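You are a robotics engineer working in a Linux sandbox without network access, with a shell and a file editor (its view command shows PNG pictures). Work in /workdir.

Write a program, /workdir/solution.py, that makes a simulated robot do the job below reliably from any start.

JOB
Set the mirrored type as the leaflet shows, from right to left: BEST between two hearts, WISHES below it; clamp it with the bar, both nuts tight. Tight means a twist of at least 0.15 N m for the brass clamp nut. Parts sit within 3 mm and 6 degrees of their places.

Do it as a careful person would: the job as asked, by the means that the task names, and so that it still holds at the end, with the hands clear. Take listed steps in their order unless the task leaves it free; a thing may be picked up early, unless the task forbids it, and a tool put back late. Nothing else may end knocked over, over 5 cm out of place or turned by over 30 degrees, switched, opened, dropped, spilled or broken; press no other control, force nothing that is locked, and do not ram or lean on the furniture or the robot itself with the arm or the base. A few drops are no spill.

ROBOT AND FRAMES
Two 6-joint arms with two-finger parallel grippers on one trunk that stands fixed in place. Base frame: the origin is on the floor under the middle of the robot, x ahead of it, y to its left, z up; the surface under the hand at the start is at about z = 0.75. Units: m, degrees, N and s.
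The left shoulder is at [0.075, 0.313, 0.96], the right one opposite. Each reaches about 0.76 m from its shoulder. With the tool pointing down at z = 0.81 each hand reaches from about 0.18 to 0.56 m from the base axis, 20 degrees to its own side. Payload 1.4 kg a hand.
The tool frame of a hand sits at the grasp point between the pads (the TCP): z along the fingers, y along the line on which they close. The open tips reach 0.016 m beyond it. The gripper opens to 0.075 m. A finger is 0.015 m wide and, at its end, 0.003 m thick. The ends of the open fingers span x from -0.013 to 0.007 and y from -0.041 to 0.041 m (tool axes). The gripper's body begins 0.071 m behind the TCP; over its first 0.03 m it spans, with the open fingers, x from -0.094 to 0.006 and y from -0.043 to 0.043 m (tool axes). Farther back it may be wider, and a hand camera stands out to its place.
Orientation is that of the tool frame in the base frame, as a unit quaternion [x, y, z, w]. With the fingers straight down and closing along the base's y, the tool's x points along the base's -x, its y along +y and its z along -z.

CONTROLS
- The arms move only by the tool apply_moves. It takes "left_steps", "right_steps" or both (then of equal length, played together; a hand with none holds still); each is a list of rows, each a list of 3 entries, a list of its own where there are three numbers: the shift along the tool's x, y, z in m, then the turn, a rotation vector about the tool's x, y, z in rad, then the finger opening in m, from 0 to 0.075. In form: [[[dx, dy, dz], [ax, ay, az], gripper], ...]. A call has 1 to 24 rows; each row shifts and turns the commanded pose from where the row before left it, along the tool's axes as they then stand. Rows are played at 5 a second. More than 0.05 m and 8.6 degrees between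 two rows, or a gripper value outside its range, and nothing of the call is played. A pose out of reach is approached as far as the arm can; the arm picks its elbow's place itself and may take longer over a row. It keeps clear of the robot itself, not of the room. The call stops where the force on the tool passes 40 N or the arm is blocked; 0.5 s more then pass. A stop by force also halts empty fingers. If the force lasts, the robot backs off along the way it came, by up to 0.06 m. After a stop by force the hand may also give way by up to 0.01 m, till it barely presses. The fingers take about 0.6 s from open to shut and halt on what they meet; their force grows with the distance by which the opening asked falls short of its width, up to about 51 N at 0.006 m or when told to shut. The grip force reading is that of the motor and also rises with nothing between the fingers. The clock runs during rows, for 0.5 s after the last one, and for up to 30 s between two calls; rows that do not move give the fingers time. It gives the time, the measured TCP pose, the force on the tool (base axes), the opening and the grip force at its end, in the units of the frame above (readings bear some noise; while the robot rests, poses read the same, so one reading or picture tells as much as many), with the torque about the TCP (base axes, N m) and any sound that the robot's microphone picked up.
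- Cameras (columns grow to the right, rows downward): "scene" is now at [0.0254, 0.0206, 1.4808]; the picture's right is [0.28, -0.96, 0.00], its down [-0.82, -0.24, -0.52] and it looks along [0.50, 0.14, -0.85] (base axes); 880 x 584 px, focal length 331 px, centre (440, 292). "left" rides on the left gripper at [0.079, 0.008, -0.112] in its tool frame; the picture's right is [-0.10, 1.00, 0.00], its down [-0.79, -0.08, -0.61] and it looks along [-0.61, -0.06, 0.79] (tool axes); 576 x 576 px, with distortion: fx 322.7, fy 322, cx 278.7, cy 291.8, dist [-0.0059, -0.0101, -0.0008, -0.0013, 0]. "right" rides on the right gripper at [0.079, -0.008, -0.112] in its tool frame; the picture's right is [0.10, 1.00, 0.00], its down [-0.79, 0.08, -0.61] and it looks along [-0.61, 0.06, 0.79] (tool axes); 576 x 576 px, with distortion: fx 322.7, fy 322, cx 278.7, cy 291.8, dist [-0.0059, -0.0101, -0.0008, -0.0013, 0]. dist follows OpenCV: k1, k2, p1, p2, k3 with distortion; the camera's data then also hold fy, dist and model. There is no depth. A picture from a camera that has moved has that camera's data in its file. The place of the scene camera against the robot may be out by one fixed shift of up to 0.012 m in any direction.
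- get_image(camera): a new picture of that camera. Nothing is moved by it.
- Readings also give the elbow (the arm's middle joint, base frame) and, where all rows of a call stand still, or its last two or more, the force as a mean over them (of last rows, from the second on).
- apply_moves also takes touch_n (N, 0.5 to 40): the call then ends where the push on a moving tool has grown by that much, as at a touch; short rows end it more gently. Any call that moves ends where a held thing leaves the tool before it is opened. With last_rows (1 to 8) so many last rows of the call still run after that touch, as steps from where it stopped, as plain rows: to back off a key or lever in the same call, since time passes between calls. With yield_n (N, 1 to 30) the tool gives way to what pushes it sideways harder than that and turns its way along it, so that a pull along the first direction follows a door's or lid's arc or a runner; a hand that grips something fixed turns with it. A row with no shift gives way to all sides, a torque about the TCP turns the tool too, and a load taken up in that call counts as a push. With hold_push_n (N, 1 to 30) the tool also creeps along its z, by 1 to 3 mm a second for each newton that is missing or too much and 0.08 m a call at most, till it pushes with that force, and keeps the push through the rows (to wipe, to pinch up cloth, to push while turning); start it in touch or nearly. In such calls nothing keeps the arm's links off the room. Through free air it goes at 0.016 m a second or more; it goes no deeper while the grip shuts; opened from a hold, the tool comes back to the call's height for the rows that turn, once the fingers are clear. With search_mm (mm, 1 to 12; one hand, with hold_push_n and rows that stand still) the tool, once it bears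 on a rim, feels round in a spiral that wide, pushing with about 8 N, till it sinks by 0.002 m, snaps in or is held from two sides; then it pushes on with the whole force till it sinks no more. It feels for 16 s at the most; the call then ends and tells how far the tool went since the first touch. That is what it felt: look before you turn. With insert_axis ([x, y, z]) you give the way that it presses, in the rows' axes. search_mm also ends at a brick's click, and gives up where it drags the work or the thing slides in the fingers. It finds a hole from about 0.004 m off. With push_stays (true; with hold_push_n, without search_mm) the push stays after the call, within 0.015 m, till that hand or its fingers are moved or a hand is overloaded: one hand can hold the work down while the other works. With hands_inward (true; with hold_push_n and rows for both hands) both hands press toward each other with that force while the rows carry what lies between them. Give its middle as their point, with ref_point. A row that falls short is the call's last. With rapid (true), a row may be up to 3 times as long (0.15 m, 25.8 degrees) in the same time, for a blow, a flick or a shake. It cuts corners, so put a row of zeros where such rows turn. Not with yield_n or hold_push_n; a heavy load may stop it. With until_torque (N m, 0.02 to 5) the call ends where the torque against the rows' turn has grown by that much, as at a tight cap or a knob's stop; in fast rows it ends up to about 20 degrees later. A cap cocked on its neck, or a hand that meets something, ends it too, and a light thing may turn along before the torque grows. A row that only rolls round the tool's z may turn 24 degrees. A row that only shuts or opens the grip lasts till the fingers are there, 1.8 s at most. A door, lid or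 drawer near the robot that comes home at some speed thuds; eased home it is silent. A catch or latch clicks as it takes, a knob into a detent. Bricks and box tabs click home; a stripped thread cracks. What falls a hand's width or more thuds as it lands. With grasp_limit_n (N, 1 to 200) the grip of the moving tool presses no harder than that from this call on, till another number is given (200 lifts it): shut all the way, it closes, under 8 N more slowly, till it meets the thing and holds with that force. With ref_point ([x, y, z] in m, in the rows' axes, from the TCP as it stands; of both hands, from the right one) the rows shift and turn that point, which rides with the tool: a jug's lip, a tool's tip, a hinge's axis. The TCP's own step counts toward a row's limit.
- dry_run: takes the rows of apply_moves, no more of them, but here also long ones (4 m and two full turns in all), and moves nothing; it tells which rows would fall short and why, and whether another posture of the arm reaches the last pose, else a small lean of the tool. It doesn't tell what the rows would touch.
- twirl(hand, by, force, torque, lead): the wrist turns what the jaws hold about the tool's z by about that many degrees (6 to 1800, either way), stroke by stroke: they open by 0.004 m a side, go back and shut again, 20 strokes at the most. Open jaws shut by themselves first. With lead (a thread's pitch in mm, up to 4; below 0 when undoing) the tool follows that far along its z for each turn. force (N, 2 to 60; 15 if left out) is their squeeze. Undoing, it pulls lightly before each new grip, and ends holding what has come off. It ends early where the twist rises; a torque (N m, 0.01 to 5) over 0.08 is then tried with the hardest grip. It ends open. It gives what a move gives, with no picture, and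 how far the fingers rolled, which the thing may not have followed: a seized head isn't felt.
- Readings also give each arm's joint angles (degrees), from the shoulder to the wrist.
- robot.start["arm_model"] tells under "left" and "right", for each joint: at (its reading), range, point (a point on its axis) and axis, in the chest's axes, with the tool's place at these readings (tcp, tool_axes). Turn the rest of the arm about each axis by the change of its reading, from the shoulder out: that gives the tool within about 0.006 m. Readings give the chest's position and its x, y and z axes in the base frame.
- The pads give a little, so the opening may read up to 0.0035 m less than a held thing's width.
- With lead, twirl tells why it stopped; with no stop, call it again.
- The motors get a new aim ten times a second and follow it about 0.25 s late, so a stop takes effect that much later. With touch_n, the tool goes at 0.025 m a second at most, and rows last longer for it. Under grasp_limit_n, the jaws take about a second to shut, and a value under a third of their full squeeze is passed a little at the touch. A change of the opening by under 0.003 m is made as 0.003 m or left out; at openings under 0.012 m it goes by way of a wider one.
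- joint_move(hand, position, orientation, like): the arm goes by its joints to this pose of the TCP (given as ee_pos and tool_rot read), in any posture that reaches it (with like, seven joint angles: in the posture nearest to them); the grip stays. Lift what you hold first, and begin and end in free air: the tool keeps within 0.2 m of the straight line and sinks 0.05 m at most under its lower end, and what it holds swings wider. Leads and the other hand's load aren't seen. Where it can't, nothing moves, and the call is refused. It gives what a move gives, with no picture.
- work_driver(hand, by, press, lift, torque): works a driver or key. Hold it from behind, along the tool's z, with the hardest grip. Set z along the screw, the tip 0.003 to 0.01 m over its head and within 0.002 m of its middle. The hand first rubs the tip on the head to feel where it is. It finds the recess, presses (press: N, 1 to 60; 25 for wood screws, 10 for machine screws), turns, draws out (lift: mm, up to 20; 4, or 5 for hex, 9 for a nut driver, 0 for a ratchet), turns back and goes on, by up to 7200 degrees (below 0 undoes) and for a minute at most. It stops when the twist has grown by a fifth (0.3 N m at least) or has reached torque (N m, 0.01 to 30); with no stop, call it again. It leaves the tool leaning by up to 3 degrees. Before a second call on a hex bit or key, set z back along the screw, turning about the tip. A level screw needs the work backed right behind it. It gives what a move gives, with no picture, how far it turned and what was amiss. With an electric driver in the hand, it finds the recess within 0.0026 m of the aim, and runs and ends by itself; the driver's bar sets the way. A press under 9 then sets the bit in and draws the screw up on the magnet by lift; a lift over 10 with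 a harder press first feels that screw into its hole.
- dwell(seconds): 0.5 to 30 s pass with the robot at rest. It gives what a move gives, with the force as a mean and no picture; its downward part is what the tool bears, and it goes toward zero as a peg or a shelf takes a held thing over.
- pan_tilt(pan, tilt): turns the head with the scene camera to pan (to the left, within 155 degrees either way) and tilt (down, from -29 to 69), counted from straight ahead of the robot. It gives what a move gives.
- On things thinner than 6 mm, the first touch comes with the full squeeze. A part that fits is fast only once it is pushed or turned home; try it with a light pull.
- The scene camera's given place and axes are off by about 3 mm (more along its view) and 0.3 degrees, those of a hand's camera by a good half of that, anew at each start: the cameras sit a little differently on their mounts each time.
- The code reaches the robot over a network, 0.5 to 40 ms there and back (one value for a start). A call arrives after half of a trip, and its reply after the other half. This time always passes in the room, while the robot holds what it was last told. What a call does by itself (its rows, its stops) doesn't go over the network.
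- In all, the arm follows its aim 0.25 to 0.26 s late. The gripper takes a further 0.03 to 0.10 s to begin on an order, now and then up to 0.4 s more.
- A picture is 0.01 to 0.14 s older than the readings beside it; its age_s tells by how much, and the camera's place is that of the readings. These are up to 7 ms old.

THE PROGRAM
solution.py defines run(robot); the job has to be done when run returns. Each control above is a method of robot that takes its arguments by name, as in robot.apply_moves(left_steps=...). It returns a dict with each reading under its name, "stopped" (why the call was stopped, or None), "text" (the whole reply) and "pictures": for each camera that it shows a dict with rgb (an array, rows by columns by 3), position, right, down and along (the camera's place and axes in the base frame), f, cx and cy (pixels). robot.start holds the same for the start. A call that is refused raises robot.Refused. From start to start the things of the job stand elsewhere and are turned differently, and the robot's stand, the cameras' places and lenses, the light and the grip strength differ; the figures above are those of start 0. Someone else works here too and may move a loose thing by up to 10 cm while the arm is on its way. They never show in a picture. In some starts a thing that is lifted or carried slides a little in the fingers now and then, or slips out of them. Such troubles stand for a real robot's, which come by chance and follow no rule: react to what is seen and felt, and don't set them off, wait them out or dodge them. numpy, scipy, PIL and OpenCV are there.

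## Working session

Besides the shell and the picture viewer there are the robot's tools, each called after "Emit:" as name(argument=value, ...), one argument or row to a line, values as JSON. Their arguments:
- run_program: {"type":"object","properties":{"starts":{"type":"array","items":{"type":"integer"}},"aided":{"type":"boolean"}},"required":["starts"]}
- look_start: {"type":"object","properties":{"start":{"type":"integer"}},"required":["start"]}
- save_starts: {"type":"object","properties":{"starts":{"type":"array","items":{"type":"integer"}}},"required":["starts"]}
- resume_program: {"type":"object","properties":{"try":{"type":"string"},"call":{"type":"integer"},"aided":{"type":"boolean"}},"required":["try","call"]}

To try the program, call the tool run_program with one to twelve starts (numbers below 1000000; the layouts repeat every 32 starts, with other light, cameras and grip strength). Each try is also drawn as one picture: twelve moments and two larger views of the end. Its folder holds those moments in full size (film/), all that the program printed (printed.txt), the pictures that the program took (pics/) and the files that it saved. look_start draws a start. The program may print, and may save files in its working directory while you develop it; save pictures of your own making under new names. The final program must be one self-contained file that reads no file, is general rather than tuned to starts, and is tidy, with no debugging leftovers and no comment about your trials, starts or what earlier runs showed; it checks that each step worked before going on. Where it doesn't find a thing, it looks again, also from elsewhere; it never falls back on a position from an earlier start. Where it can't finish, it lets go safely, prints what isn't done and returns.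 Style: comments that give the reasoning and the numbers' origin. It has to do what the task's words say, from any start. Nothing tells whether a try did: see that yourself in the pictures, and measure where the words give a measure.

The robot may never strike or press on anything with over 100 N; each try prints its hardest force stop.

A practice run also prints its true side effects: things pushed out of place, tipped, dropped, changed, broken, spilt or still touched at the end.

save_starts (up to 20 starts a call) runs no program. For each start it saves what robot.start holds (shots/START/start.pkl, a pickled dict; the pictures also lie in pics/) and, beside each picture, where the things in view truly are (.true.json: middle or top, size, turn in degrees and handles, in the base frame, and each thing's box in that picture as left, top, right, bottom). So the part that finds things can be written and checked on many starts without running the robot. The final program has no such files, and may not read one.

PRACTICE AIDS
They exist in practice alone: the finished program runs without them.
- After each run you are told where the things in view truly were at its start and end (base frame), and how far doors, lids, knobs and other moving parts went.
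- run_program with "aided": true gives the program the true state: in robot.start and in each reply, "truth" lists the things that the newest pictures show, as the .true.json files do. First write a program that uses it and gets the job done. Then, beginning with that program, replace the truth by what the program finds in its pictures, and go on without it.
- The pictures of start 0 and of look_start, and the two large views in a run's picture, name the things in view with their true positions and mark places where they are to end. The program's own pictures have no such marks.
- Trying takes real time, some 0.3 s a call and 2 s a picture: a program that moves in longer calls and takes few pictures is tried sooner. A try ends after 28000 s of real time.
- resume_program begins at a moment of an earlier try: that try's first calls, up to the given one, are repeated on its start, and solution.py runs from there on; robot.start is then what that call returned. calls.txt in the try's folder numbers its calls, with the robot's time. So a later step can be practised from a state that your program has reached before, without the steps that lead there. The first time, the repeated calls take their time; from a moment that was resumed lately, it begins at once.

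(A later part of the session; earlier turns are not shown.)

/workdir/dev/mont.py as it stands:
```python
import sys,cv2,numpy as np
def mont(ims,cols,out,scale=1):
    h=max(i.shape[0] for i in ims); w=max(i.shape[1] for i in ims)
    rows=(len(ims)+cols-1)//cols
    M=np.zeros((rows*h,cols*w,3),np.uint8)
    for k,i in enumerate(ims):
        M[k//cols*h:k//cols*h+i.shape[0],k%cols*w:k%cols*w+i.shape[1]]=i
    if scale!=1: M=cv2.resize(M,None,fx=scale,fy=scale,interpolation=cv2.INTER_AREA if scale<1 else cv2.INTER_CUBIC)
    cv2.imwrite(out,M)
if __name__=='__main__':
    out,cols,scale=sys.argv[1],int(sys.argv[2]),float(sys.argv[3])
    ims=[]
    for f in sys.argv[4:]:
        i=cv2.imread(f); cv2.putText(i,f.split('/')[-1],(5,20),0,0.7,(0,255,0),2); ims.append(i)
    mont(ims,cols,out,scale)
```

Emit:
run_program(
  starts=[283773,743277,248512,904037,885234,233546,604995,252315,61940,16821,841064,679369],
)

```text
start 283773: the program ran to its end; ended at 1176 s after 775 calls; force stops 0; side effects: none; picture: runs/047_start283773/film.png
truly, at the start (base frame, m): heart type block middle [0.429, 0.275, 0.774], turned -90.0 degrees; letter b type block middle [0.278, -0.156, 0.765], turned 144.0 degrees; letter e type block middle [0.549, 0.33, 0.774], turned -90.0 degrees; letter s type block middle [0.431, -0.181, 0.774], turned -112.0 degrees; letter t type block middle [0.539, 0.266, 0.774], turned 32.0 degrees; heart type block middle [0.448, -0.273, 0.774], turned -36.0 degrees; letter w type block middle [0.489, 0.275, 0.774], turned -90.0 degrees; letter i type block middle [0.327, -0.164, 0.765], turned 24.0 degrees; letter s type block middle [0.485, -0.169, 0.774], turned 41.0 degrees; letter h type block middle [0.534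, -0.212, 0.774], turned 121.0 degrees; letter e type block middle [0.557, 0.2, 0.774], turned -118.0 degrees; letter s type block middle [0.366, 0.226, 0.76], turned 5.0 degrees; clamp bar middle [0.551, 0.04, 0.771], turned -90.0 degrees; brass clamp nut middle [0.502, -0.283, 0.764], turned -67.0 degrees; brass clamp nut middle [0.347, -0.238, 0.755], turned -173.0 degrees; letter a type block middle [0.489, 0.33, 0.774], turned -90.0 degrees
truly, at the end (base frame, m): heart type block middle [0.476, -0.019, 0.78], turned -89.0 degrees; letter b type block middle [0.475, 0.005, 0.78], turned -89.0 degrees; letter e type block middle [0.475, 0.029, 0.78], turned -90.0 degrees; letter s type block middle [0.475, 0.053, 0.78], turned -90.0 degrees; letter t type block middle [0.475, 0.077, 0.78], turned -90.0 degrees; heart type block middle [0.475, 0.102, 0.78], turned -90.0 degrees; letter w type block middle [0.431, -0.018, 0.78], turned -90.0 degrees; letter i type block middle [0.432, 0.005, 0.78], turned 90.0 degrees; letter s type block middle [0.431, 0.029, 0.78], turned -90.0 degrees; letter h type block middle [0.432, 0.053, 0.78], turned -90.0 degrees; letter e type block middle [0.432, 0.077, 0.78], turned -90.0 degrees; letter s type block middle [0.431, 0.102, 0.78], turned -90.0 degrees; clamp bar middle [0.453, 0.041, 0.777], turned -90.0 degrees; brass clamp nut middle [0.454, -0.067, 0.786], turned -56.0 degrees; brass clamp nut middle [0.454, 0.149, 0.785], turned 115.0 degrees; letter a type block middle [0.488, 0.331, 0.774], turned -90.0 degrees
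Planning anew: the S block lies otherwise than it seemed.
The type is set and clamped, and both nuts are tight.

start 743277: the program ran to its end; ended at 1281 s after 840 calls; force stops 0; side effects: none; picture: runs/047_start743277/film.png
truly, at the start (base frame, m): heart type block middle [0.357, 0.243, 0.76], turned -156.0 degrees; letter b type block middle [0.435, -0.216, 0.774], turned -95.0 degrees; letter e type block middle [0.553, 0.38, 0.771], turned 145.0 degrees; letter s type block middle [0.318, -0.202, 0.765], turned 119.0 degrees; letter t type block middle [0.554, 0.303, 0.774], turned 149.0 degrees; heart type block middle [0.488, -0.124, 0.774], turned 149.0 degrees; letter w type block middle [0.478, 0.398, 0.76], turned -55.0 degrees; letter i type block middle [0.345, -0.143, 0.765], turned -4.0 degrees; letter s type block middle [0.442, -0.285, 0.774], turned 97.0 degrees; letter h type block middle [0.543, -0.155, 0.774], turned -23.0 degrees; letter e type block middle [0.56, 0.253, 0.774], turned -56.0 degrees; letter s type block middle [0.444, 0.399, 0.76], turned 18.0 degrees; clamp bar middle [0.551, 0.04, 0.771], turned -90.0 degrees; brass clamp nut middle [0.385, -0.286, 0.761], turned 158.0 degrees; brass clamp nut middle [0.524, -0.286, 0.764], turned 98.0 degrees; letter a type block middle [0.489, 0.33, 0.774], turned -90.0 degrees
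truly, at the end (base frame, m): heart type block middle [0.476, 0.102, 0.78], turned -90.0 degrees; letter b type block middle [0.476, 0.005, 0.78], turned -90.0 degrees; letter e type block middle [0.432, 0.078, 0.78], turned -91.0 degrees; letter s type block middle [0.432, 0.029, 0.78], turned -90.0 degrees; letter t type block middle [0.476, 0.077, 0.78], turned -90.0 degrees; heart type block middle [0.476, -0.018, 0.78], turned -90.0 degrees; letter w type block middle [0.432, -0.019, 0.78], turned -90.0 degrees; letter i type block middle [0.432, 0.005, 0.78], turned 90.0 degrees; letter s type block middle [0.476, 0.053, 0.78], turned -90.0 degrees; letter h type block middle [0.432, 0.054, 0.78], turned -90.0 degrees; letter e type block middle [0.476, 0.029, 0.78], turned -90.0 degrees; letter s type block middle [0.432, 0.101, 0.78], turned -91.0 degrees; clamp bar middle [0.453, 0.041, 0.777], turned -90.0 degrees; brass clamp nut middle [0.454, 0.149, 0.785], turned -27.0 degrees; brass clamp nut middle [0.454, -0.067, 0.786], turned 159.0 degrees; letter a type block middle [0.489, 0.331, 0.774], turned -90.0 degrees
Planning anew: the heart block lies otherwise than it seemed.
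Planning anew: the W block lies otherwise than it seemed.
Trying again: the I block isn't where it should be.
Planning anew: the S block lies otherwise than it seemed.
The type is set and clamped, and both nuts are tight.

start 248512: the program ran to its end; ended at 1412 s after 913 calls; force stops 0; side effects: none; picture: runs/047_start248512/film.png
truly, at the start (base frame, m): heart type block middle [0.367, 0.367, 0.76], turned 137.0 degrees; letter b type block middle [0.557, -0.202, 0.774], turned 0.0 degrees; letter e type block middle [0.519, 0.284, 0.774], turned 43.0 degrees; letter s type block middle [0.357, -0.13, 0.765], turned -133.0 degrees; letter t type block middle [0.448, 0.399, 0.76], turned -176.0 degrees; heart type block middle [0.254, -0.139, 0.765], turned -60.0 degrees; letter w type block middle [0.567, 0.391, 0.76], turned 109.0 degrees; letter i type block middle [0.439, -0.214, 0.774], turned -100.0 degrees; letter s type block middle [0.394, -0.264, 0.774], turned 16.0 degrees; letter h type block middle [0.451, -0.287, 0.774], turned 69.0 degrees; letter e type block middle [0.549, 0.22, 0.774], turned -90.0 degrees; letter s type block middle [0.364, 0.301, 0.76], turned -14.0 degrees; clamp bar middle [0.551, 0.04, 0.771], turned -90.0 degrees; brass clamp nut middle [0.499, -0.152, 0.764], turned 17.0 degrees; brass clamp nut middle [0.424, -0.169, 0.764], turned -164.0 degrees; letter n type block middle [0.429, 0.22, 0.774], turned -90.0 degrees
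truly, at the end (base frame, m): heart type block middle [0.476, 0.101, 0.78], turned -89.0 degrees; letter b type block middle [0.476, 0.005, 0.78], turned -90.0 degrees; letter e type block middle [0.476, 0.029, 0.78], turned -90.0 degrees; letter s type block middle [0.476, 0.053, 0.78], turned -90.0 degrees; letter t type block middle [0.476, 0.077, 0.78], turned -90.0 degrees; heart type block middle [0.476, -0.019, 0.78], turned -90.0 degrees; letter w type block middle [0.432, -0.019, 0.78], turned -90.0 degrees; letter i type block middle [0.432, 0.005, 0.78], turned -90.0 degrees; letter s type block middle [0.432, 0.029, 0.78], turned -90.0 degrees; letter h type block middle [0.432, 0.053, 0.78], turned -90.0 degrees; letter e type block middle [0.432, 0.077, 0.78], turned -90.0 degrees; letter s type block middle [0.432, 0.101, 0.78], turned -91.0 degrees; clamp bar middle [0.453, 0.041, 0.777], turned -90.0 degrees; brass clamp nut middle [0.454, 0.149, 0.785], turned 22.0 degrees; brass clamp nut middle [0.454, -0.067, 0.786], turned 15.0 degrees; letter a type block middle [0.489, 0.331, 0.774], turned -90.0 degrees
Planning anew: the T block lies otherwise than it seemed.
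Planning anew: the heart block lies otherwise than it seemed.
Planning anew: the S block lies otherwise than it seemed.
The type is set and clamped, and both nuts are tight.

start 904037: the program ran to its end; ended at 1229 s after 800 calls; force stops 0; side effects: none; picture: runs/047_start904037/film.png
truly, at the start (base frame, m): heart type block middle [0.473, 0.258, 0.774], turned -81.0 degrees; letter b type block middle [0.373, -0.139, 0.769], turned -105.0 degrees; letter e type block middle [0.549, 0.33, 0.774], turned -90.0 degrees; letter s type block middle [0.49, -0.162, 0.774], turned 176.0 degrees; letter t type block middle [0.523, 0.288, 0.774], turned -157.0 degrees; heart type block middle [0.489, -0.309, 0.765], turned 47.0 degrees; letter w type block middle [0.515, 0.399, 0.76], turned -58.0 degrees; letter i type block middle [0.395, -0.271, 0.774], turned 119.0 degrees; letter s type block middle [0.314, -0.134, 0.765], turned 83.0 degrees; letter h type block middle [0.455, -0.255, 0.774], turned 0.0 degrees; letter e type block middle [0.549, 0.22, 0.774], turned -90.0 degrees; letter s type block middle [0.392, 0.305, 0.774], turned -114.0 degrees; clamp bar middle [0.551, 0.04, 0.771], turned -90.0 degrees; brass clamp nut middle [0.553, -0.305, 0.755], turned 176.0 degrees; brass clamp nut middle [0.503, -0.223, 0.764], turned 52.0 degrees; letter a type block middle [0.489, 0.33, 0.774], turned -90.0 degrees
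truly, at the end (base frame, m): heart type block middle [0.476, -0.019, 0.78], turned -89.0 degrees; letter b type block middle [0.476, 0.005, 0.78], turned -90.0 degrees; letter e type block middle [0.432, 0.077, 0.78], turned -89.0 degrees; letter s type block middle [0.476, 0.053, 0.78], turned -90.0 degrees; letter t type block middle [0.476, 0.077, 0.78], turned -90.0 degrees; heart type block middle [0.476, 0.101, 0.78], turned -89.0 degrees; letter w type block middle [0.432, -0.019, 0.78], turned -90.0 degrees; letter i type block middle [0.432, 0.005, 0.78], turned -90.0 degrees; letter s type block middle [0.432, 0.029, 0.78], turned -90.0 degrees; letter h type block middle [0.432, 0.053, 0.78], turned -90.0 degrees; letter e type block middle [0.476, 0.029, 0.78], turned -90.0 degrees; letter s type block middle [0.432, 0.101, 0.78], turned -90.0 degrees; clamp bar middle [0.453, 0.041, 0.777], turned -90.0 degrees; brass clamp nut middle [0.454, -0.067, 0.786], turned -173.0 degrees; brass clamp nut middle [0.454, 0.149, 0.785], turned 18.0 degrees; letter a type block middle [0.489, 0.331, 0.774], turned -90.0 degrees
Planning anew: the W block lies otherwise than it seemed.
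The type is set and clamped, and both nuts are tight.

start 885234: the program ran to its end; ended at 1374 s after 912 calls; force stops 0; side effects: none; picture: runs/047_start885234/film.png
truly, at the start (base frame, m): heart type block middle [0.502, 0.211, 0.774], turned 20.0 degrees; letter b type block middle [0.558, -0.249, 0.774], turned 117.0 degrees; letter e type block middle [0.475, 0.16, 0.77], turned -50.0 degrees; letter s type block middle [0.389, -0.268, 0.765], turned -73.0 degrees; letter t type block middle [0.647, 0.237, 0.774], turned -9.0 degrees; heart type block middle [0.61, -0.416, 0.76], turned 55.0 degrees; letter w type block middle [0.551, 0.301, 0.76], turned 145.0 degrees; letter i type block middle [0.44, -0.303, 0.765], turned 86.0 degrees; letter s type block middle [0.497, -0.358, 0.774], turned -113.0 degrees; letter h type block middle [0.499, -0.249, 0.774], turned -163.0 degrees; letter e type block middle [0.466, 0.088, 0.76], turned 2.0 degrees; letter s type block middle [0.511, 0.26, 0.774], turned 44.0 degrees; clamp bar middle [0.651, -0.06, 0.771], turned -90.0 degrees; brass clamp nut middle [0.552, -0.332, 0.764], turned -7.0 degrees; brass clamp nut middle [0.628, -0.328, 0.764], turned -2.0 degrees
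truly, at the end (base frame, m): heart type block middle [0.577, -0.12, 0.78], turned -91.0 degrees; letter b type block middle [0.577, -0.096, 0.78], turned -90.0 degrees; letter e type block middle [0.533, -0.024, 0.78], turned -90.0 degrees; letter s type block middle [0.533, -0.072, 0.78], turned -90.0 degrees; letter t type block middle [0.577, -0.024, 0.78], turned -90.0 degrees; heart type block middle [0.577, 0.0, 0.78], turned -90.0 degrees; letter w type block middle [0.533, -0.12, 0.78], turned -91.0 degrees; letter i type block middle [0.533, -0.096, 0.78], turned -90.0 degrees; letter s type block middle [0.577, -0.048, 0.78], turned -90.0 degrees; letter h type block middle [0.533, -0.048, 0.78], turned -90.0 degrees; letter e type block middle [0.577, -0.072, 0.78], turned -90.0 degrees; letter s type block middle [0.533, 0.0, 0.78], turned -90.0 degrees; clamp bar middle [0.554, -0.06, 0.777], turned -90.0 degrees; brass clamp nut middle [0.555, -0.168, 0.786], turned 100.0 degrees; brass clamp nut middle [0.555, 0.048, 0.785], turned -64.0 degrees; desk top left drawer middle [0.512, 0.489, 0.636], slid to 0.0 (shut 0.0, open 0.33)
truly, parts that move: desk top left drawer slides from 0 (shut) to 330 (open) mm: 0 at the start, 0 to 0 on the way, 0 at the end; desk top right drawer slides from 0 (shut) to 330 (open) mm: 0 at the start, 0 to 0 on the way, 0 at the end
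Trying again: the E block isn't where it should be.
Planning anew: the heart block lies otherwise than it seemed.
Trying again: the block isn't where it should be.
Planning anew: the W block lies otherwise than it seemed.
The type is set and clamped, and both nuts are tight.

start 233546: the program ran to its end; ended at 1395 s after 914 calls; force stops 0; side effects: none; picture: runs/047_start233546/film.png
truly, at the start (base frame, m): heart type block middle [0.495, 0.334, 0.774], turned -83.0 degrees; letter b type block middle [0.519, -0.144, 0.774], turned 107.0 degrees; letter e type block middle [0.457, 0.446, 0.76], turned -107.0 degrees; letter s type block middle [0.553, -0.252, 0.77], turned 31.0 degrees; letter t type block middle [0.599, 0.433, 0.77], turned -22.0 degrees; heart type block middle [0.378, -0.206, 0.765], turned -45.0 degrees; letter w type block middle [0.594, 0.375, 0.774], turned -179.0 degrees; letter i type block middle [0.525, -0.19, 0.774], turned -2.0 degrees; letter s type block middle [0.496, -0.077, 0.774], turned 139.0 degrees; letter h type block middle [0.597, -0.082, 0.774], turned 66.0 degrees; letter e type block middle [0.599, 0.27, 0.774], turned -90.0 degrees; letter s type block middle [0.527, 0.432, 0.77], turned -145.0 degrees; clamp bar middle [0.601, 0.09, 0.771], turned -90.0 degrees; brass clamp nut middle [0.384, -0.106, 0.755], turned 132.0 degrees; brass clamp nut middle [0.3, -0.077, 0.755], turned 93.0 degrees; letter a type block middle [0.539, 0.38, 0.774], turned -90.0 degrees
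truly, at the end (base frame, m): heart type block middle [0.527, 0.151, 0.78], turned -90.0 degrees; letter b type block middle [0.527, 0.055, 0.78], turned -90.0 degrees; letter e type block middle [0.483, 0.127, 0.78], turned -90.0 degrees; letter s type block middle [0.483, 0.079, 0.78], turned -90.0 degrees; letter t type block middle [0.527, 0.127, 0.78], turned -90.0 degrees; heart type block middle [0.526, 0.031, 0.78], turned -90.0 degrees; letter w type block middle [0.482, 0.031, 0.78], turned -91.0 degrees; letter i type block middle [0.483, 0.055, 0.78], turned 91.0 degrees; letter s type block middle [0.527, 0.103, 0.78], turned -90.0 degrees; letter h type block middle [0.483, 0.103, 0.78], turned -90.0 degrees; letter e type block middle [0.527, 0.079, 0.78], turned -90.0 degrees; letter s type block middle [0.483, 0.151, 0.78], turned -90.0 degrees; clamp bar middle [0.504, 0.091, 0.777], turned -90.0 degrees; brass clamp nut middle [0.505, 0.199, 0.785], turned 172.0 degrees; brass clamp nut middle [0.505, -0.017, 0.786], turned 102.0 degrees; letter n type block middle [0.479, 0.271, 0.774], turned -90.0 degrees
truly, parts that move: desk top right drawer slides from 0 (shut) to 330 (open) mm: 0 at the start, 0 to 0 on the way, 0 at the end
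Trying again: the heart block isn't where it should be.
Planning anew: the T block lies otherwise than it seemed.
Planning anew: the E block lies otherwise than it seemed.
Trying again: the fingers didn't close on the nut.
The type is set and clamped, and both nuts are tight.

start 604995: the program ran to its end; ended at 1274 s after 850 calls; force stops 0; side effects: none; picture: runs/047_start604995/film.png
truly, at the start (base frame, m): heart type block middle [0.479, 0.275, 0.774], turned -90.0 degrees; letter b type block middle [0.449, -0.174, 0.774], turned -165.0 degrees; letter s type block middle [0.506, -0.249, 0.774], turned -98.0 degrees; letter t type block middle [0.67, 0.082, 0.76], turned -80.0 degrees; heart type block middle [0.358, -0.132, 0.765], turned 86.0 degrees; letter i type block middle [0.519, -0.203, 0.774], turned 33.0 degrees; letter s type block middle [0.518, -0.302, 0.77], turned -28.0 degrees; letter h type block middle [0.572, -0.31, 0.769], turned -136.0 degrees; letter e type block middle [0.451, 0.32, 0.774], turned 33.0 degrees; letter s type block middle [0.441, 0.368, 0.774], turned -176.0 degrees; clamp bar middle [0.601, 0.04, 0.771], turned -90.0 degrees; brass clamp nut middle [0.351, -0.213, 0.755], turned -132.0 degrees; brass clamp nut middle [0.46, -0.221, 0.764], turned 24.0 degrees; letter n type block middle [0.479, 0.22, 0.774], turned -90.0 degrees; steel type chase middle [0.505, 0.04, 0.775], turned -90.0 degrees; letter f type block middle [0.539, 0.22, 0.774], turned -90.0 degrees
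truly, at the end (base frame, m): heart type block middle [0.526, 0.101, 0.78], turned -89.0 degrees; letter b type block middle [0.526, 0.005, 0.78], turned -90.0 degrees; letter e type block middle [0.483, 0.077, 0.78], turned -89.0 degrees; letter s type block middle [0.482, 0.029, 0.78], turned -90.0 degrees; letter t type block middle [0.526, 0.077, 0.78], turned -90.0 degrees; heart type block middle [0.526, -0.019, 0.78], turned -90.0 degrees; letter w type block middle [0.482, -0.019, 0.78], turned -90.0 degrees; letter i type block middle [0.482, 0.005, 0.78], turned 90.0 degrees; letter s type block middle [0.483, 0.101, 0.78], turned -91.0 degrees; letter h type block middle [0.483, 0.053, 0.78], turned -90.0 degrees; letter e type block middle [0.526, 0.029, 0.78], turned -89.0 degrees; letter s type block middle [0.526, 0.052, 0.78], turned -90.0 degrees; clamp bar middle [0.504, 0.041, 0.777], turned -90.0 degrees; brass clamp nut middle [0.504, -0.067, 0.786], turned -56.0 degrees; brass clamp nut middle [0.505, 0.149, 0.785], turned 147.0 degrees; letter a type block middle [0.539, 0.33, 0.774], turned -90.0 degrees
truly, parts that move: desk top left drawer slides from 0 (shut) to 330 (open) mm: 0 at the start, 0 to 0 on the way, 0 at the end; desk top right drawer slides from 0 (shut) to 330 (open) mm: 0 at the start, 0 to 0 on the way, 0 at the end
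Planning anew: the T block lies otherwise than it seemed.
Trying again: the block isn't where it should be.
The type is set and clamped, and both nuts are tight.

start 252315: the program ran to its end; ended at 1282 s after 860 calls; force stops 0; side effects: none; picture: runs/047_start252315/film.png
truly, at the start (base frame, m): heart type block middle [0.457, 0.367, 0.774], turned 96.0 degrees; letter b type block middle [0.489, -0.196, 0.774], turned 40.0 degrees; letter s type block middle [0.361, -0.196, 0.76], turned -178.0 degrees; letter t type block middle [0.37, 0.245, 0.76], turned 54.0 degrees; heart type block middle [0.575, -0.319, 0.76], turned 79.0 degrees; letter w type block middle [0.474, 0.288, 0.774], turned 175.0 degrees; letter i type block middle [0.441, -0.246, 0.774], turned 39.0 degrees; letter s type block middle [0.541, -0.185, 0.774], turned 15.0 degrees; letter h type block middle [0.474, -0.314, 0.76], turned 36.0 degrees; letter e type block middle [0.549, 0.22, 0.774], turned -90.0 degrees; letter s type block middle [0.427, 0.29, 0.774], turned -19.0 degrees; clamp bar middle [0.551, 0.04, 0.771], turned -90.0 degrees; brass clamp nut middle [0.296, -0.202, 0.755], turned -106.0 degrees; brass clamp nut middle [0.446, -0.121, 0.764], turned 120.0 degrees; letter n type block middle [0.429, 0.22, 0.774], turned -90.0 degrees; letter f type block middle [0.489, 0.22, 0.774], turned -90.0 degrees
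truly, at the end (base frame, m): heart type block middle [0.475, -0.019, 0.78], turned -89.0 degrees; letter b type block middle [0.475, 0.005, 0.78], turned -90.0 degrees; letter e type block middle [0.432, 0.078, 0.78], turned -90.0 degrees; letter s type block middle [0.432, 0.102, 0.78], turned -90.0 degrees; letter t type block middle [0.475, 0.077, 0.78], turned -90.0 degrees; heart type block middle [0.476, 0.101, 0.78], turned -90.0 degrees; letter w type block middle [0.432, -0.019, 0.78], turned -89.0 degrees; letter i type block middle [0.432, 0.005, 0.78], turned 90.0 degrees; letter s type block middle [0.432, 0.029, 0.78], turned -90.0 degrees; letter h type block middle [0.432, 0.053, 0.78], turned -90.0 degrees; letter e type block middle [0.475, 0.03, 0.78], turned -90.0 degrees; letter s type block middle [0.475, 0.053, 0.78], turned -90.0 degrees; clamp bar middle [0.453, 0.041, 0.777], turned -90.0 degrees; brass clamp nut middle [0.454, 0.149, 0.785], turned -120.0 degrees; brass clamp nut middle [0.454, -0.067, 0.786], turned 152.0 degrees; letter a type block middle [0.489, 0.331, 0.774], turned -90.0 degrees
Planning anew: the T block lies otherwise than it seemed.
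Planning anew: the S block lies otherwise than it seemed.
Planning anew: the H block lies otherwise than it seemed.
Planning anew: the heart block lies otherwise than it seemed.
The type is set and clamped, and both nuts are tight.

start 61940: the program ran to its end; ended at 1440 s after 957 calls; force stops 0; side effects: none; picture: runs/047_start61940/film.png
truly, at the start (base frame, m): heart type block middle [0.562, 0.195, 0.774], turned 163.0 degrees; letter b type block middle [0.393, -0.127, 0.774], turned 1.0 degrees; letter e type block middle [0.466, 0.414, 0.764], turned 13.0 degrees; letter s type block middle [0.549, -0.14, 0.774], turned -90.0 degrees; letter t type block middle [0.549, 0.275, 0.774], turned -90.0 degrees; heart type block middle [0.236, -0.175, 0.765], turned -160.0 degrees; letter w type block middle [0.54, 0.344, 0.774], turned 119.0 degrees; letter i type block middle [0.321, -0.19, 0.765], turned 153.0 degrees; letter s type block middle [0.398, -0.192, 0.774], turned 168.0 degrees; letter h type block middle [0.441, -0.173, 0.774], turned 71.0 degrees; letter e type block middle [0.362, 0.228, 0.76], turned 72.0 degrees; letter s type block middle [0.42, 0.318, 0.774], turned 110.0 degrees; clamp bar middle [0.551, 0.04, 0.771], turned -90.0 degrees; brass clamp nut middle [0.426, -0.285, 0.764], turned -143.0 degrees; steel type chase middle [0.455, 0.04, 0.775], turned -90.0 degrees; wood type board middle [0.485, 0.04, 0.758], turned -90.0 degrees
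truly, at the end (base frame, m): heart type block middle [0.477, -0.019, 0.78], turned -90.0 degrees; letter b type block middle [0.476, 0.005, 0.78], turned -89.0 degrees; letter e type block middle [0.476, 0.029, 0.78], turned -90.0 degrees; letter s type block middle [0.432, 0.029, 0.78], turned -90.0 degrees; letter t type block middle [0.476, 0.077, 0.78], turned -90.0 degrees; heart type block middle [0.476, 0.101, 0.78], turned -89.0 degrees; letter w type block middle [0.433, -0.019, 0.78], turned -90.0 degrees; letter i type block middle [0.432, 0.005, 0.78], turned -90.0 degrees; letter s type block middle [0.476, 0.053, 0.78], turned -90.0 degrees; letter h type block middle [0.432, 0.053, 0.78], turned -90.0 degrees; letter e type block middle [0.433, 0.077, 0.78], turned -90.0 degrees; letter s type block middle [0.433, 0.101, 0.78], turned -89.0 degrees; clamp bar middle [0.454, 0.041, 0.777], turned -90.0 degrees; brass clamp nut middle [0.455, 0.149, 0.785], turned 99.0 degrees; brass clamp nut middle [0.454, -0.067, 0.786], turned -42.0 degrees; letter a type block middle [0.489, 0.331, 0.774], turned -90.0 degrees
Planning anew: the E block lies otherwise than it seemed.
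Trying again: the heart block isn't where it should be.
Trying again: the left hand was stopped: stopped in row 4 (left hand): the held thing left the tool; the commanded pose is now the measured one.
Planning anew: the E block lies otherwise than it seemed.
Planning anew: the heart block lies otherwise than it seemed.
Trying again: the right hand was stopped: stopped in row 3 (right hand): the held thing left the tool; the commanded pose is now the measured one.
Trying again: the right hand was stopped: a pose was out of its reach.
The type is set and clamped, and both nuts are tight.

start 16821: the program ran to its end; ended at 1292 s after 871 calls; force stops 0; side effects: none; picture: runs/047_start16821/film.png
truly, at the start (base frame, m): heart type block middle [0.534, 0.335, 0.769], turned 1.0 degrees; letter b type block middle [0.47, -0.182, 0.774], turned 11.0 degrees; letter e type block middle [0.426, 0.253, 0.77], turned -82.0 degrees; letter s type block middle [0.454, -0.231, 0.774], turned 26.0 degrees; letter t type block middle [0.594, 0.263, 0.774], turned -88.0 degrees; heart type block middle [0.402, -0.284, 0.765], turned 109.0 degrees; letter w type block middle [0.495, 0.266, 0.774], turned 176.0 degrees; letter i type block middle [0.555, -0.352, 0.765], turned -92.0 degrees; letter s type block middle [0.497, -0.362, 0.765], turned -32.0 degrees; letter h type block middle [0.586, -0.17, 0.774], turned -33.0 degrees; letter e type block middle [0.609, 0.212, 0.774], turned 62.0 degrees; letter s type block middle [0.41, 0.319, 0.76], turned -145.0 degrees; clamp bar middle [0.601, -0.01, 0.771], turned -90.0 degrees; brass clamp nut middle [0.592, -0.25, 0.764], turned 156.0 degrees; brass clamp nut middle [0.548, -0.239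, 0.764], turned -150.0 degrees; letter a type block middle [0.539, 0.28, 0.774], turned -90.0 degrees
truly, at the end (base frame, m): heart type block middle [0.526, 0.051, 0.78], turned -90.0 degrees; letter b type block middle [0.526, -0.045, 0.78], turned -90.0 degrees; letter e type block middle [0.526, -0.021, 0.78], turned -90.0 degrees; letter s type block middle [0.482, -0.021, 0.78], turned -90.0 degrees; letter t type block middle [0.526, 0.028, 0.78], turned -90.0 degrees; heart type block middle [0.526, -0.069, 0.78], turned -89.0 degrees; letter w type block middle [0.482, -0.069, 0.78], turned -89.0 degrees; letter i type block middle [0.482, -0.045, 0.78], turned 90.0 degrees; letter s type block middle [0.526, 0.003, 0.78], turned -90.0 degrees; letter h type block middle [0.483, 0.004, 0.78], turned -90.0 degrees; letter e type block middle [0.483, 0.027, 0.78], turned -90.0 degrees; letter s type block middle [0.482, 0.051, 0.78], turned -90.0 degrees; clamp bar middle [0.503, -0.009, 0.777], turned -90.0 degrees; brass clamp nut middle [0.505, 0.099, 0.785], turned -169.0 degrees; brass clamp nut middle [0.504, -0.117, 0.786], turned 78.0 degrees; letter a type block middle [0.539, 0.281, 0.774], turned -90.0 degrees
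truly, parts that move: desk top right drawer slides from 0 (shut) to 330 (open) mm: 0 at the start, 0 to 0 on the way, 0 at the end
Planning anew: the S block lies otherwise than it seemed.
The type is set and clamped, and both nuts are tight.

start 841064: the program ran to its end; ended at 1311 s after 858 calls; force stops 0; side effects: none; picture: runs/047_start841064/film.png
truly, at the start (base frame, m): heart type block middle [0.484, 0.374, 0.765], turned 67.0 degrees; letter b type block middle [0.502, -0.185, 0.774], turned 159.0 degrees; letter e type block middle [0.586, 0.331, 0.77], turned 38.0 degrees; letter s type block middle [0.599, -0.19, 0.774], turned -90.0 degrees; letter t type block middle [0.567, 0.232, 0.774], turned 28.0 degrees; heart type block middle [0.573, -0.235, 0.774], turned 46.0 degrees; letter w type block middle [0.526, 0.316, 0.774], turned 104.0 degrees; letter i type block middle [0.48, -0.315, 0.774], turned -15.0 degrees; letter s type block middle [0.477, -0.251, 0.774], turned -95.0 degrees; letter h type block middle [0.394, -0.266, 0.765], turned 152.0 degrees; letter e type block middle [0.599, 0.17, 0.774], turned -90.0 degrees; letter s type block middle [0.479, 0.28, 0.774], turned -90.0 degrees; clamp bar middle [0.601, -0.01, 0.771], turned -90.0 degrees; brass clamp nut middle [0.353, -0.186, 0.755], turned -1.0 degrees; brass clamp nut middle [0.574, -0.319, 0.764], turned 134.0 degrees; letter n type block middle [0.479, 0.17, 0.774], turned -90.0 degrees
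truly, at the end (base frame, m): heart type block middle [0.526, -0.07, 0.78], turned -90.0 degrees; letter b type block middle [0.526, -0.045, 0.78], turned -90.0 degrees; letter e type block middle [0.526, -0.022, 0.78], turned -90.0 degrees; letter s type block middle [0.483, 0.051, 0.78], turned -90.0 degrees; letter t type block middle [0.527, 0.026, 0.78], turned -90.0 degrees; heart type block middle [0.527, 0.05, 0.78], turned -90.0 degrees; letter w type block middle [0.482, -0.069, 0.78], turned -90.0 degrees; letter i type block middle [0.482, -0.045, 0.78], turned 90.0 degrees; letter s type block middle [0.526, 0.002, 0.78], turned -90.0 degrees; letter h type block middle [0.482, 0.003, 0.78], turned -90.0 degrees; letter e type block middle [0.483, 0.027, 0.78], turned -90.0 degrees; letter s type block middle [0.482, -0.021, 0.78], turned -90.0 degrees; clamp bar middle [0.504, -0.009, 0.777], turned -90.0 degrees; brass clamp nut middle [0.504, -0.117, 0.786], turned 54.0 degrees; brass clamp nut middle [0.505, 0.099, 0.785], turned 6.0 degrees; letter a type block middle [0.539, 0.28, 0.774], turned -90.0 degrees
truly, parts that move: desk top left drawer slides from 0 (shut) to 330 (open) mm: 0 at the start, 0 to 0 on the way, 0 at the end; desk top right drawer slides from 0 (shut) to 330 (open) mm: 0 at the start, 0 to 0 on the way, 0 at the end
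The type is set and clamped, and both nuts are tight.

start 679369: the program ran to its end; ended at 1279 s after 825 calls; force stops 0; side effects: none; picture: runs/047_start679369/film.png
truly, at the start (base frame, m): heart type block middle [0.46, 0.243, 0.76], turned 67.0 degrees; letter b type block middle [0.491, -0.422, 0.774], turned -79.0 degrees; letter e type block middle [0.515, 0.113, 0.774], turned -131.0 degrees; letter s type block middle [0.507, -0.3, 0.774], turned -106.0 degrees; letter t type block middle [0.418, 0.224, 0.76], turned -45.0 degrees; letter w type block middle [0.571, 0.118, 0.774], turned -157.0 degrees; letter i type block middle [0.363, -0.277, 0.765], turned -132.0 degrees; letter s type block middle [0.38, -0.446, 0.765], turned -123.0 degrees; letter h type block middle [0.609, -0.273, 0.774], turned 172.0 degrees; letter e type block middle [0.607, 0.058, 0.774], turned 127.0 degrees; letter s type block middle [0.465, 0.115, 0.774], turned 44.0 degrees; clamp bar middle [0.601, -0.11, 0.771], turned -90.0 degrees; brass clamp nut middle [0.407, -0.385, 0.755], turned -1.0 degrees; brass clamp nut middle [0.556, -0.285, 0.764], turned -40.0 degrees; steel type chase middle [0.505, -0.11, 0.775], turned -90.0 degrees; wood type board middle [0.535, -0.11, 0.758], turned -90.0 degrees
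truly, at the end (base frame, m): heart type block middle [0.526, -0.049, 0.78], turned -90.0 degrees; letter b type block middle [0.526, -0.146, 0.78], turned -91.0 degrees; letter e type block middle [0.526, -0.122, 0.78], turned -91.0 degrees; letter s type block middle [0.526, -0.098, 0.78], turned -90.0 degrees; letter t type block middle [0.526, -0.074, 0.78], turned -91.0 degrees; heart type block middle [0.526, -0.17, 0.78], turned -90.0 degrees; letter w type block middle [0.482, -0.17, 0.78], turned -90.0 degrees; letter i type block middle [0.482, -0.146, 0.78], turned -89.0 degrees; letter s type block middle [0.482, -0.121, 0.78], turned -89.0 degrees; letter h type block middle [0.482, -0.097, 0.78], turned -90.0 degrees; letter e type block middle [0.482, -0.073, 0.78], turned -90.0 degrees; letter s type block middle [0.483, -0.049, 0.78], turned -90.0 degrees; clamp bar middle [0.503, -0.11, 0.777], turned -90.0 degrees; brass clamp nut middle [0.504, -0.218, 0.786], turned -17.0 degrees; brass clamp nut middle [0.505, -0.002, 0.785], turned -54.0 degrees; desk top left drawer middle [0.462, 0.439, 0.636], slid to 0.0 (shut 0.0, open 0.33)
truly, parts that move: desk top left drawer slides from 0 (shut) to 330 (open) mm: 0 at the start, 0 to 0 on the way, 0 at the end; desk top right drawer slides from 0 (shut) to 330 (open) mm: 0 at the start, 0 to 0 on the way, 0 at the end
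Planning anew: the heart block lies otherwise than it seemed.
Planning anew: the T block lies otherwise than it seemed.
Trying again: the I block isn't where it should be.
The type is set and clamped, and both nuts are tight.
```

```bash
cd /workdir
md5sum solution.py runs/04[567]_*/solution.py | awk '{print $1}' | sort | uniq -c
echo; grep -h "Trying again" runs/04[567]_*/printed.txt | sed -E 's/(heart|[A-Z]) block/block/; s/row [0-9]+/row N/; s/(left|right) hand/hand/g' | sort | uniq -c | sort -rn
echo; echo "left the tool:"; grep -c "left the tool" runs/04[567]_*/printed.txt | grep -v ":0"
echo "any retry:"; grep -l "Trying again" runs/04[567]_*/printed.txt | wc -l
echo "done:"; grep -l "both nuts are tight" runs/04[567]_*/printed.txt | wc -l
grep -n "TIGHT *=\|TIGHT," solution.py | head -3
grep -n -i "open(\|pickle\|truth\|imwrite\|trial\|start [0-9]" solution.py | head
ls runs/047_start61940/film; grep -n -v "apply_moves$\|get_image$" runs/047_start61940/calls.txt | head -20
```

```text
     33 a080940aaa44d449709b1029a1e79a2a

     14 Trying again: the block isn't where it should be.
      6 Trying again: the hand was stopped: stopped in row N (hand): the held thing left the tool; the commanded pose is now the measured one.
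      4 Trying again: the nut isn't where it should be.
      1 Trying again: the nut is out of reach.
      1 Trying again: the hand was stopped: a pose was out of its reach.
      1 Trying again: the fingers didn't close on the nut.
      1 Trying again: the block didn't go into its pocket.
      1 Trying again: something was in the way of the block.

left the tool:
runs/045_start257601/printed.txt:2
runs/045_start91024/printed.txt:1
runs/046_start952890/printed.txt:1
runs/047_start61940/printed.txt:2
any retry:
16
done:
32
2193:TIGHT = 0.28                     # N m as read; 0.15 are asked for, and friction adds 0.05 to 0.1
1347:    views, trial = showing(views, block.pose[:3, 3]), copy.copy(block)
1348:    trial.glyph, trial.evidence = None, 0.0
1351:    if len(views) > 1 and refine(trial, views) > 0.55 and trial.glyph not in (None, block.glyph):
1352:        block.pose, block.glyph, block.evidence = settled(trial, world), trial.glyph, trial.evidence
1644:    trials = []
1646:        trial = copy.copy(part)
1647:        trial.pose = start
1649:        trials.append((refine(trial, [view], loose(3 - 2.2 * np.abs(start[2, :3]), 2 + 4 * np.abs(start[2, :3]))), trial))
1650:    merit, trial = max(trials, key=lambda t: t[0])
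1652:        part.pose, part.glyph, part.evidence, part.merit = settled(trial, world), trial.glyph, trial.evidence, merit
00_0s.png
01_36s.png
02_89s.png
03_137s.png
04_229s.png
05_323s.png
06_501s.png
07_696s.png
08_867s.png
09_1014s.png
10_1253s.png
11_1440s.png
3:3 4.6 s pan_tilt
5:5 6.9 s joint_move
23:23 40.4 s joint_move
41:41 75.5 s pan_tilt
43:43 76.8 s joint_move
51:51 90.2 s joint_move
83:83 129.0 s joint_move
126:126 193.7 s joint_move
150:150 224.7 s joint_move
194:194 286.9 s joint_move
242:242 349.6 s joint_move
269:269 387.5 s joint_move
299:299 422.1 s joint_move
309:309 434.0 s joint_move
318:318 443.5 s joint_move
332:332 472.1 s joint_move
375:375 522.7 s joint_move
399:399 555.9 s joint_move
420:420 580.5 s joint_move
570:570 764.8 s joint_move
```

```bash
cd /workdir && python3 - <<'EOF'
import cv2,glob,numpy as np,sys
sys.path.insert(0,'dev')
from mont import mont
ims=[]
for s in [283773,743277,248512,904037,885234,233546,604995,252315,61940,16821,841064,679369]:
    fs=sorted(f for f in glob.glob(f'runs/047_start{s}/film/*.png'))
    f=[x for x in fs if cv2.imread(x).shape[1]>800][-1]
    i=cv2.imread(f)[110:400,130:750].copy()
    cv2.putText(i,str(s)+' '+f.split('/')[-1],(5,282),0,0.6,(0,255,0),2); ims.append(i)
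mont(ims,3,'/tmp/ends.png',0.9)
EOF
```

```text
Traceback (most recent call last):
  File "<stdin>", line 7, in <module>
IndexError: list index out of range
```

View /tmp/ends.png

```text
The path /tmp/ends.png does not exist. Please provide a valid path.
```

```bash
cd /workdir && python3 - <<'EOF'
import cv2,glob,numpy as np,sys
sys.path.insert(0,'dev')
from mont import mont
ims=[]
for s in [283773,743277,248512,904037,885234,233546,604995,252315,61940,16821,841064,679369]:
    f=sorted(glob.glob(f'runs/047_start{s}/film/*.png'))[-1]
    i=cv2.imread(f); print(i.shape)
    i=cv2.resize(i,(880,584))[110:400,130:750].copy()
    cv2.putText(i,str(s)+' '+f.split('/')[-1],(5,282),0,0.6,(0,255,0),2); ims.append(i)
mont(ims,3,'/tmp/ends.png',0.9)
EOF
for r in 045_start257601 045_start91024 046_start952890 047_start61940; do echo == $r; cat runs/$r/printed.txt | cut -c1-140; done; grep -n "left the tool" solution.py
```

```text
(400, 640, 3)
(400, 640, 3)
(400, 640, 3)
(400, 640, 3)
(400, 640, 3)
(400, 640, 3)
(400, 640, 3)
(400, 640, 3)
(400, 640, 3)
(400, 640, 3)
(400, 640, 3)
(400, 640, 3)
== 045_start257601
Trying again: the right hand was stopped: stopped in row 1 (right hand): the held thing left the tool; the commanded pose is now the measure
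Trying again: the block isn't where it should be.
Planning anew: the heart block lies otherwise than it seemed.
Planning anew: the E block lies otherwise than it seemed.
Planning anew: the W block lies otherwise than it seemed.
Planning anew: the E block lies otherwise than it seemed.
Trying again: the right hand was stopped: stopped in row 9 (right hand): the held thing left the tool; the commanded pose is now the measure
Planning anew: the nut lies otherwise than it seemed.
Trying again: the nut isn't where it should be.
The type is set and clamped, and both nuts are tight.
== 045_start91024
Planning anew: the heart block lies otherwise than it seemed.
Planning anew: the S block lies otherwise than it seemed.
Planning anew: the T block lies otherwise than it seemed.
Trying again: something was in the way of the H block.
Trying again: the left hand was stopped: stopped in row 1 (left hand): the held thing left the tool; the commanded pose is now the measured 
Trying again: the nut isn't where it should be.
The type is set and clamped, and both nuts are tight.
== 046_start952890
Planning anew: the S block lies otherwise than it seemed.
Trying again: the right hand was stopped: stopped in row 5 (right hand): the held thing left the tool; the commanded pose is now the measure
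Planning anew: the nut lies otherwise than it seemed.
Trying again: the nut isn't where it should be.
The type is set and clamped, and both nuts are tight.
== 047_start61940
Planning anew: the E block lies otherwise than it seemed.
Trying again: the heart block isn't where it should be.
Trying again: the left hand was stopped: stopped in row 4 (left hand): the held thing left the tool; the commanded pose is now the measured 
Planning anew: the E block lies otherwise than it seemed.
Planning anew: the heart block lies otherwise than it seemed.
Trying again: the right hand was stopped: stopped in row 3 (right hand): the held thing left the tool; the commanded pose is now the measure
Trying again: the right hand was stopped: a pose was out of its reach.
The type is set and clamped, and both nuts are tight.
936:                if why and "left the tool" in why and self.part is None and self.gap > 0:
```

View /tmp/ends.png

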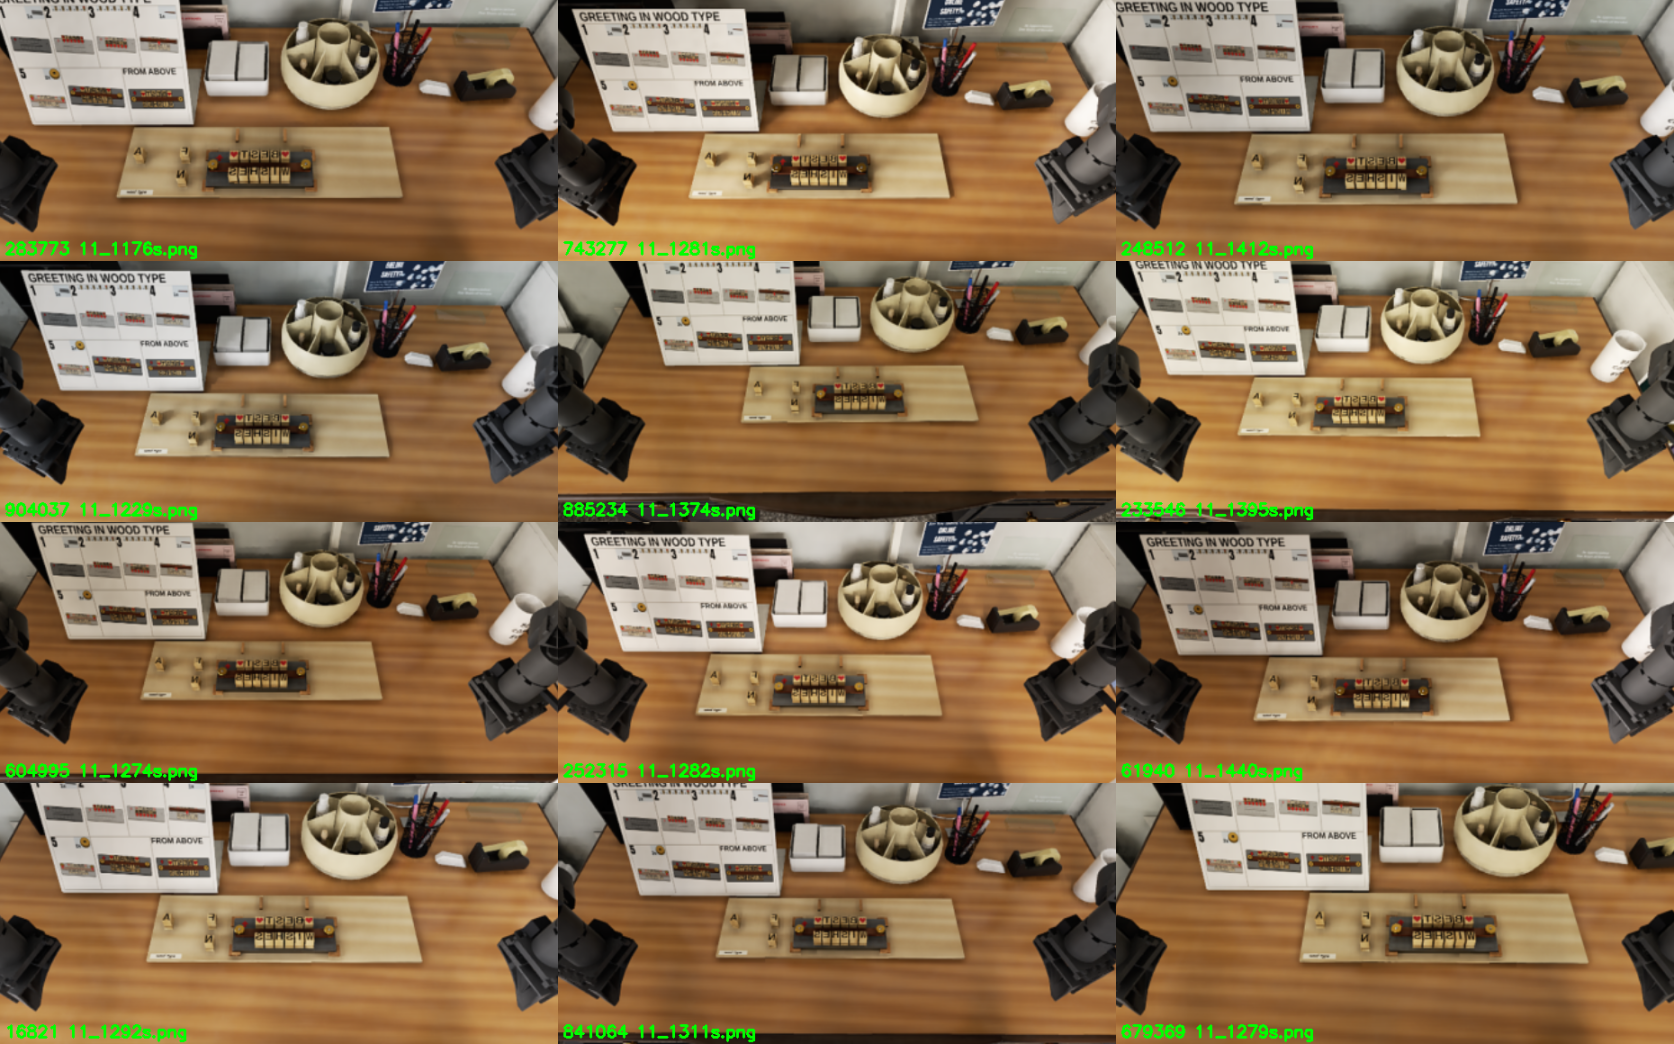

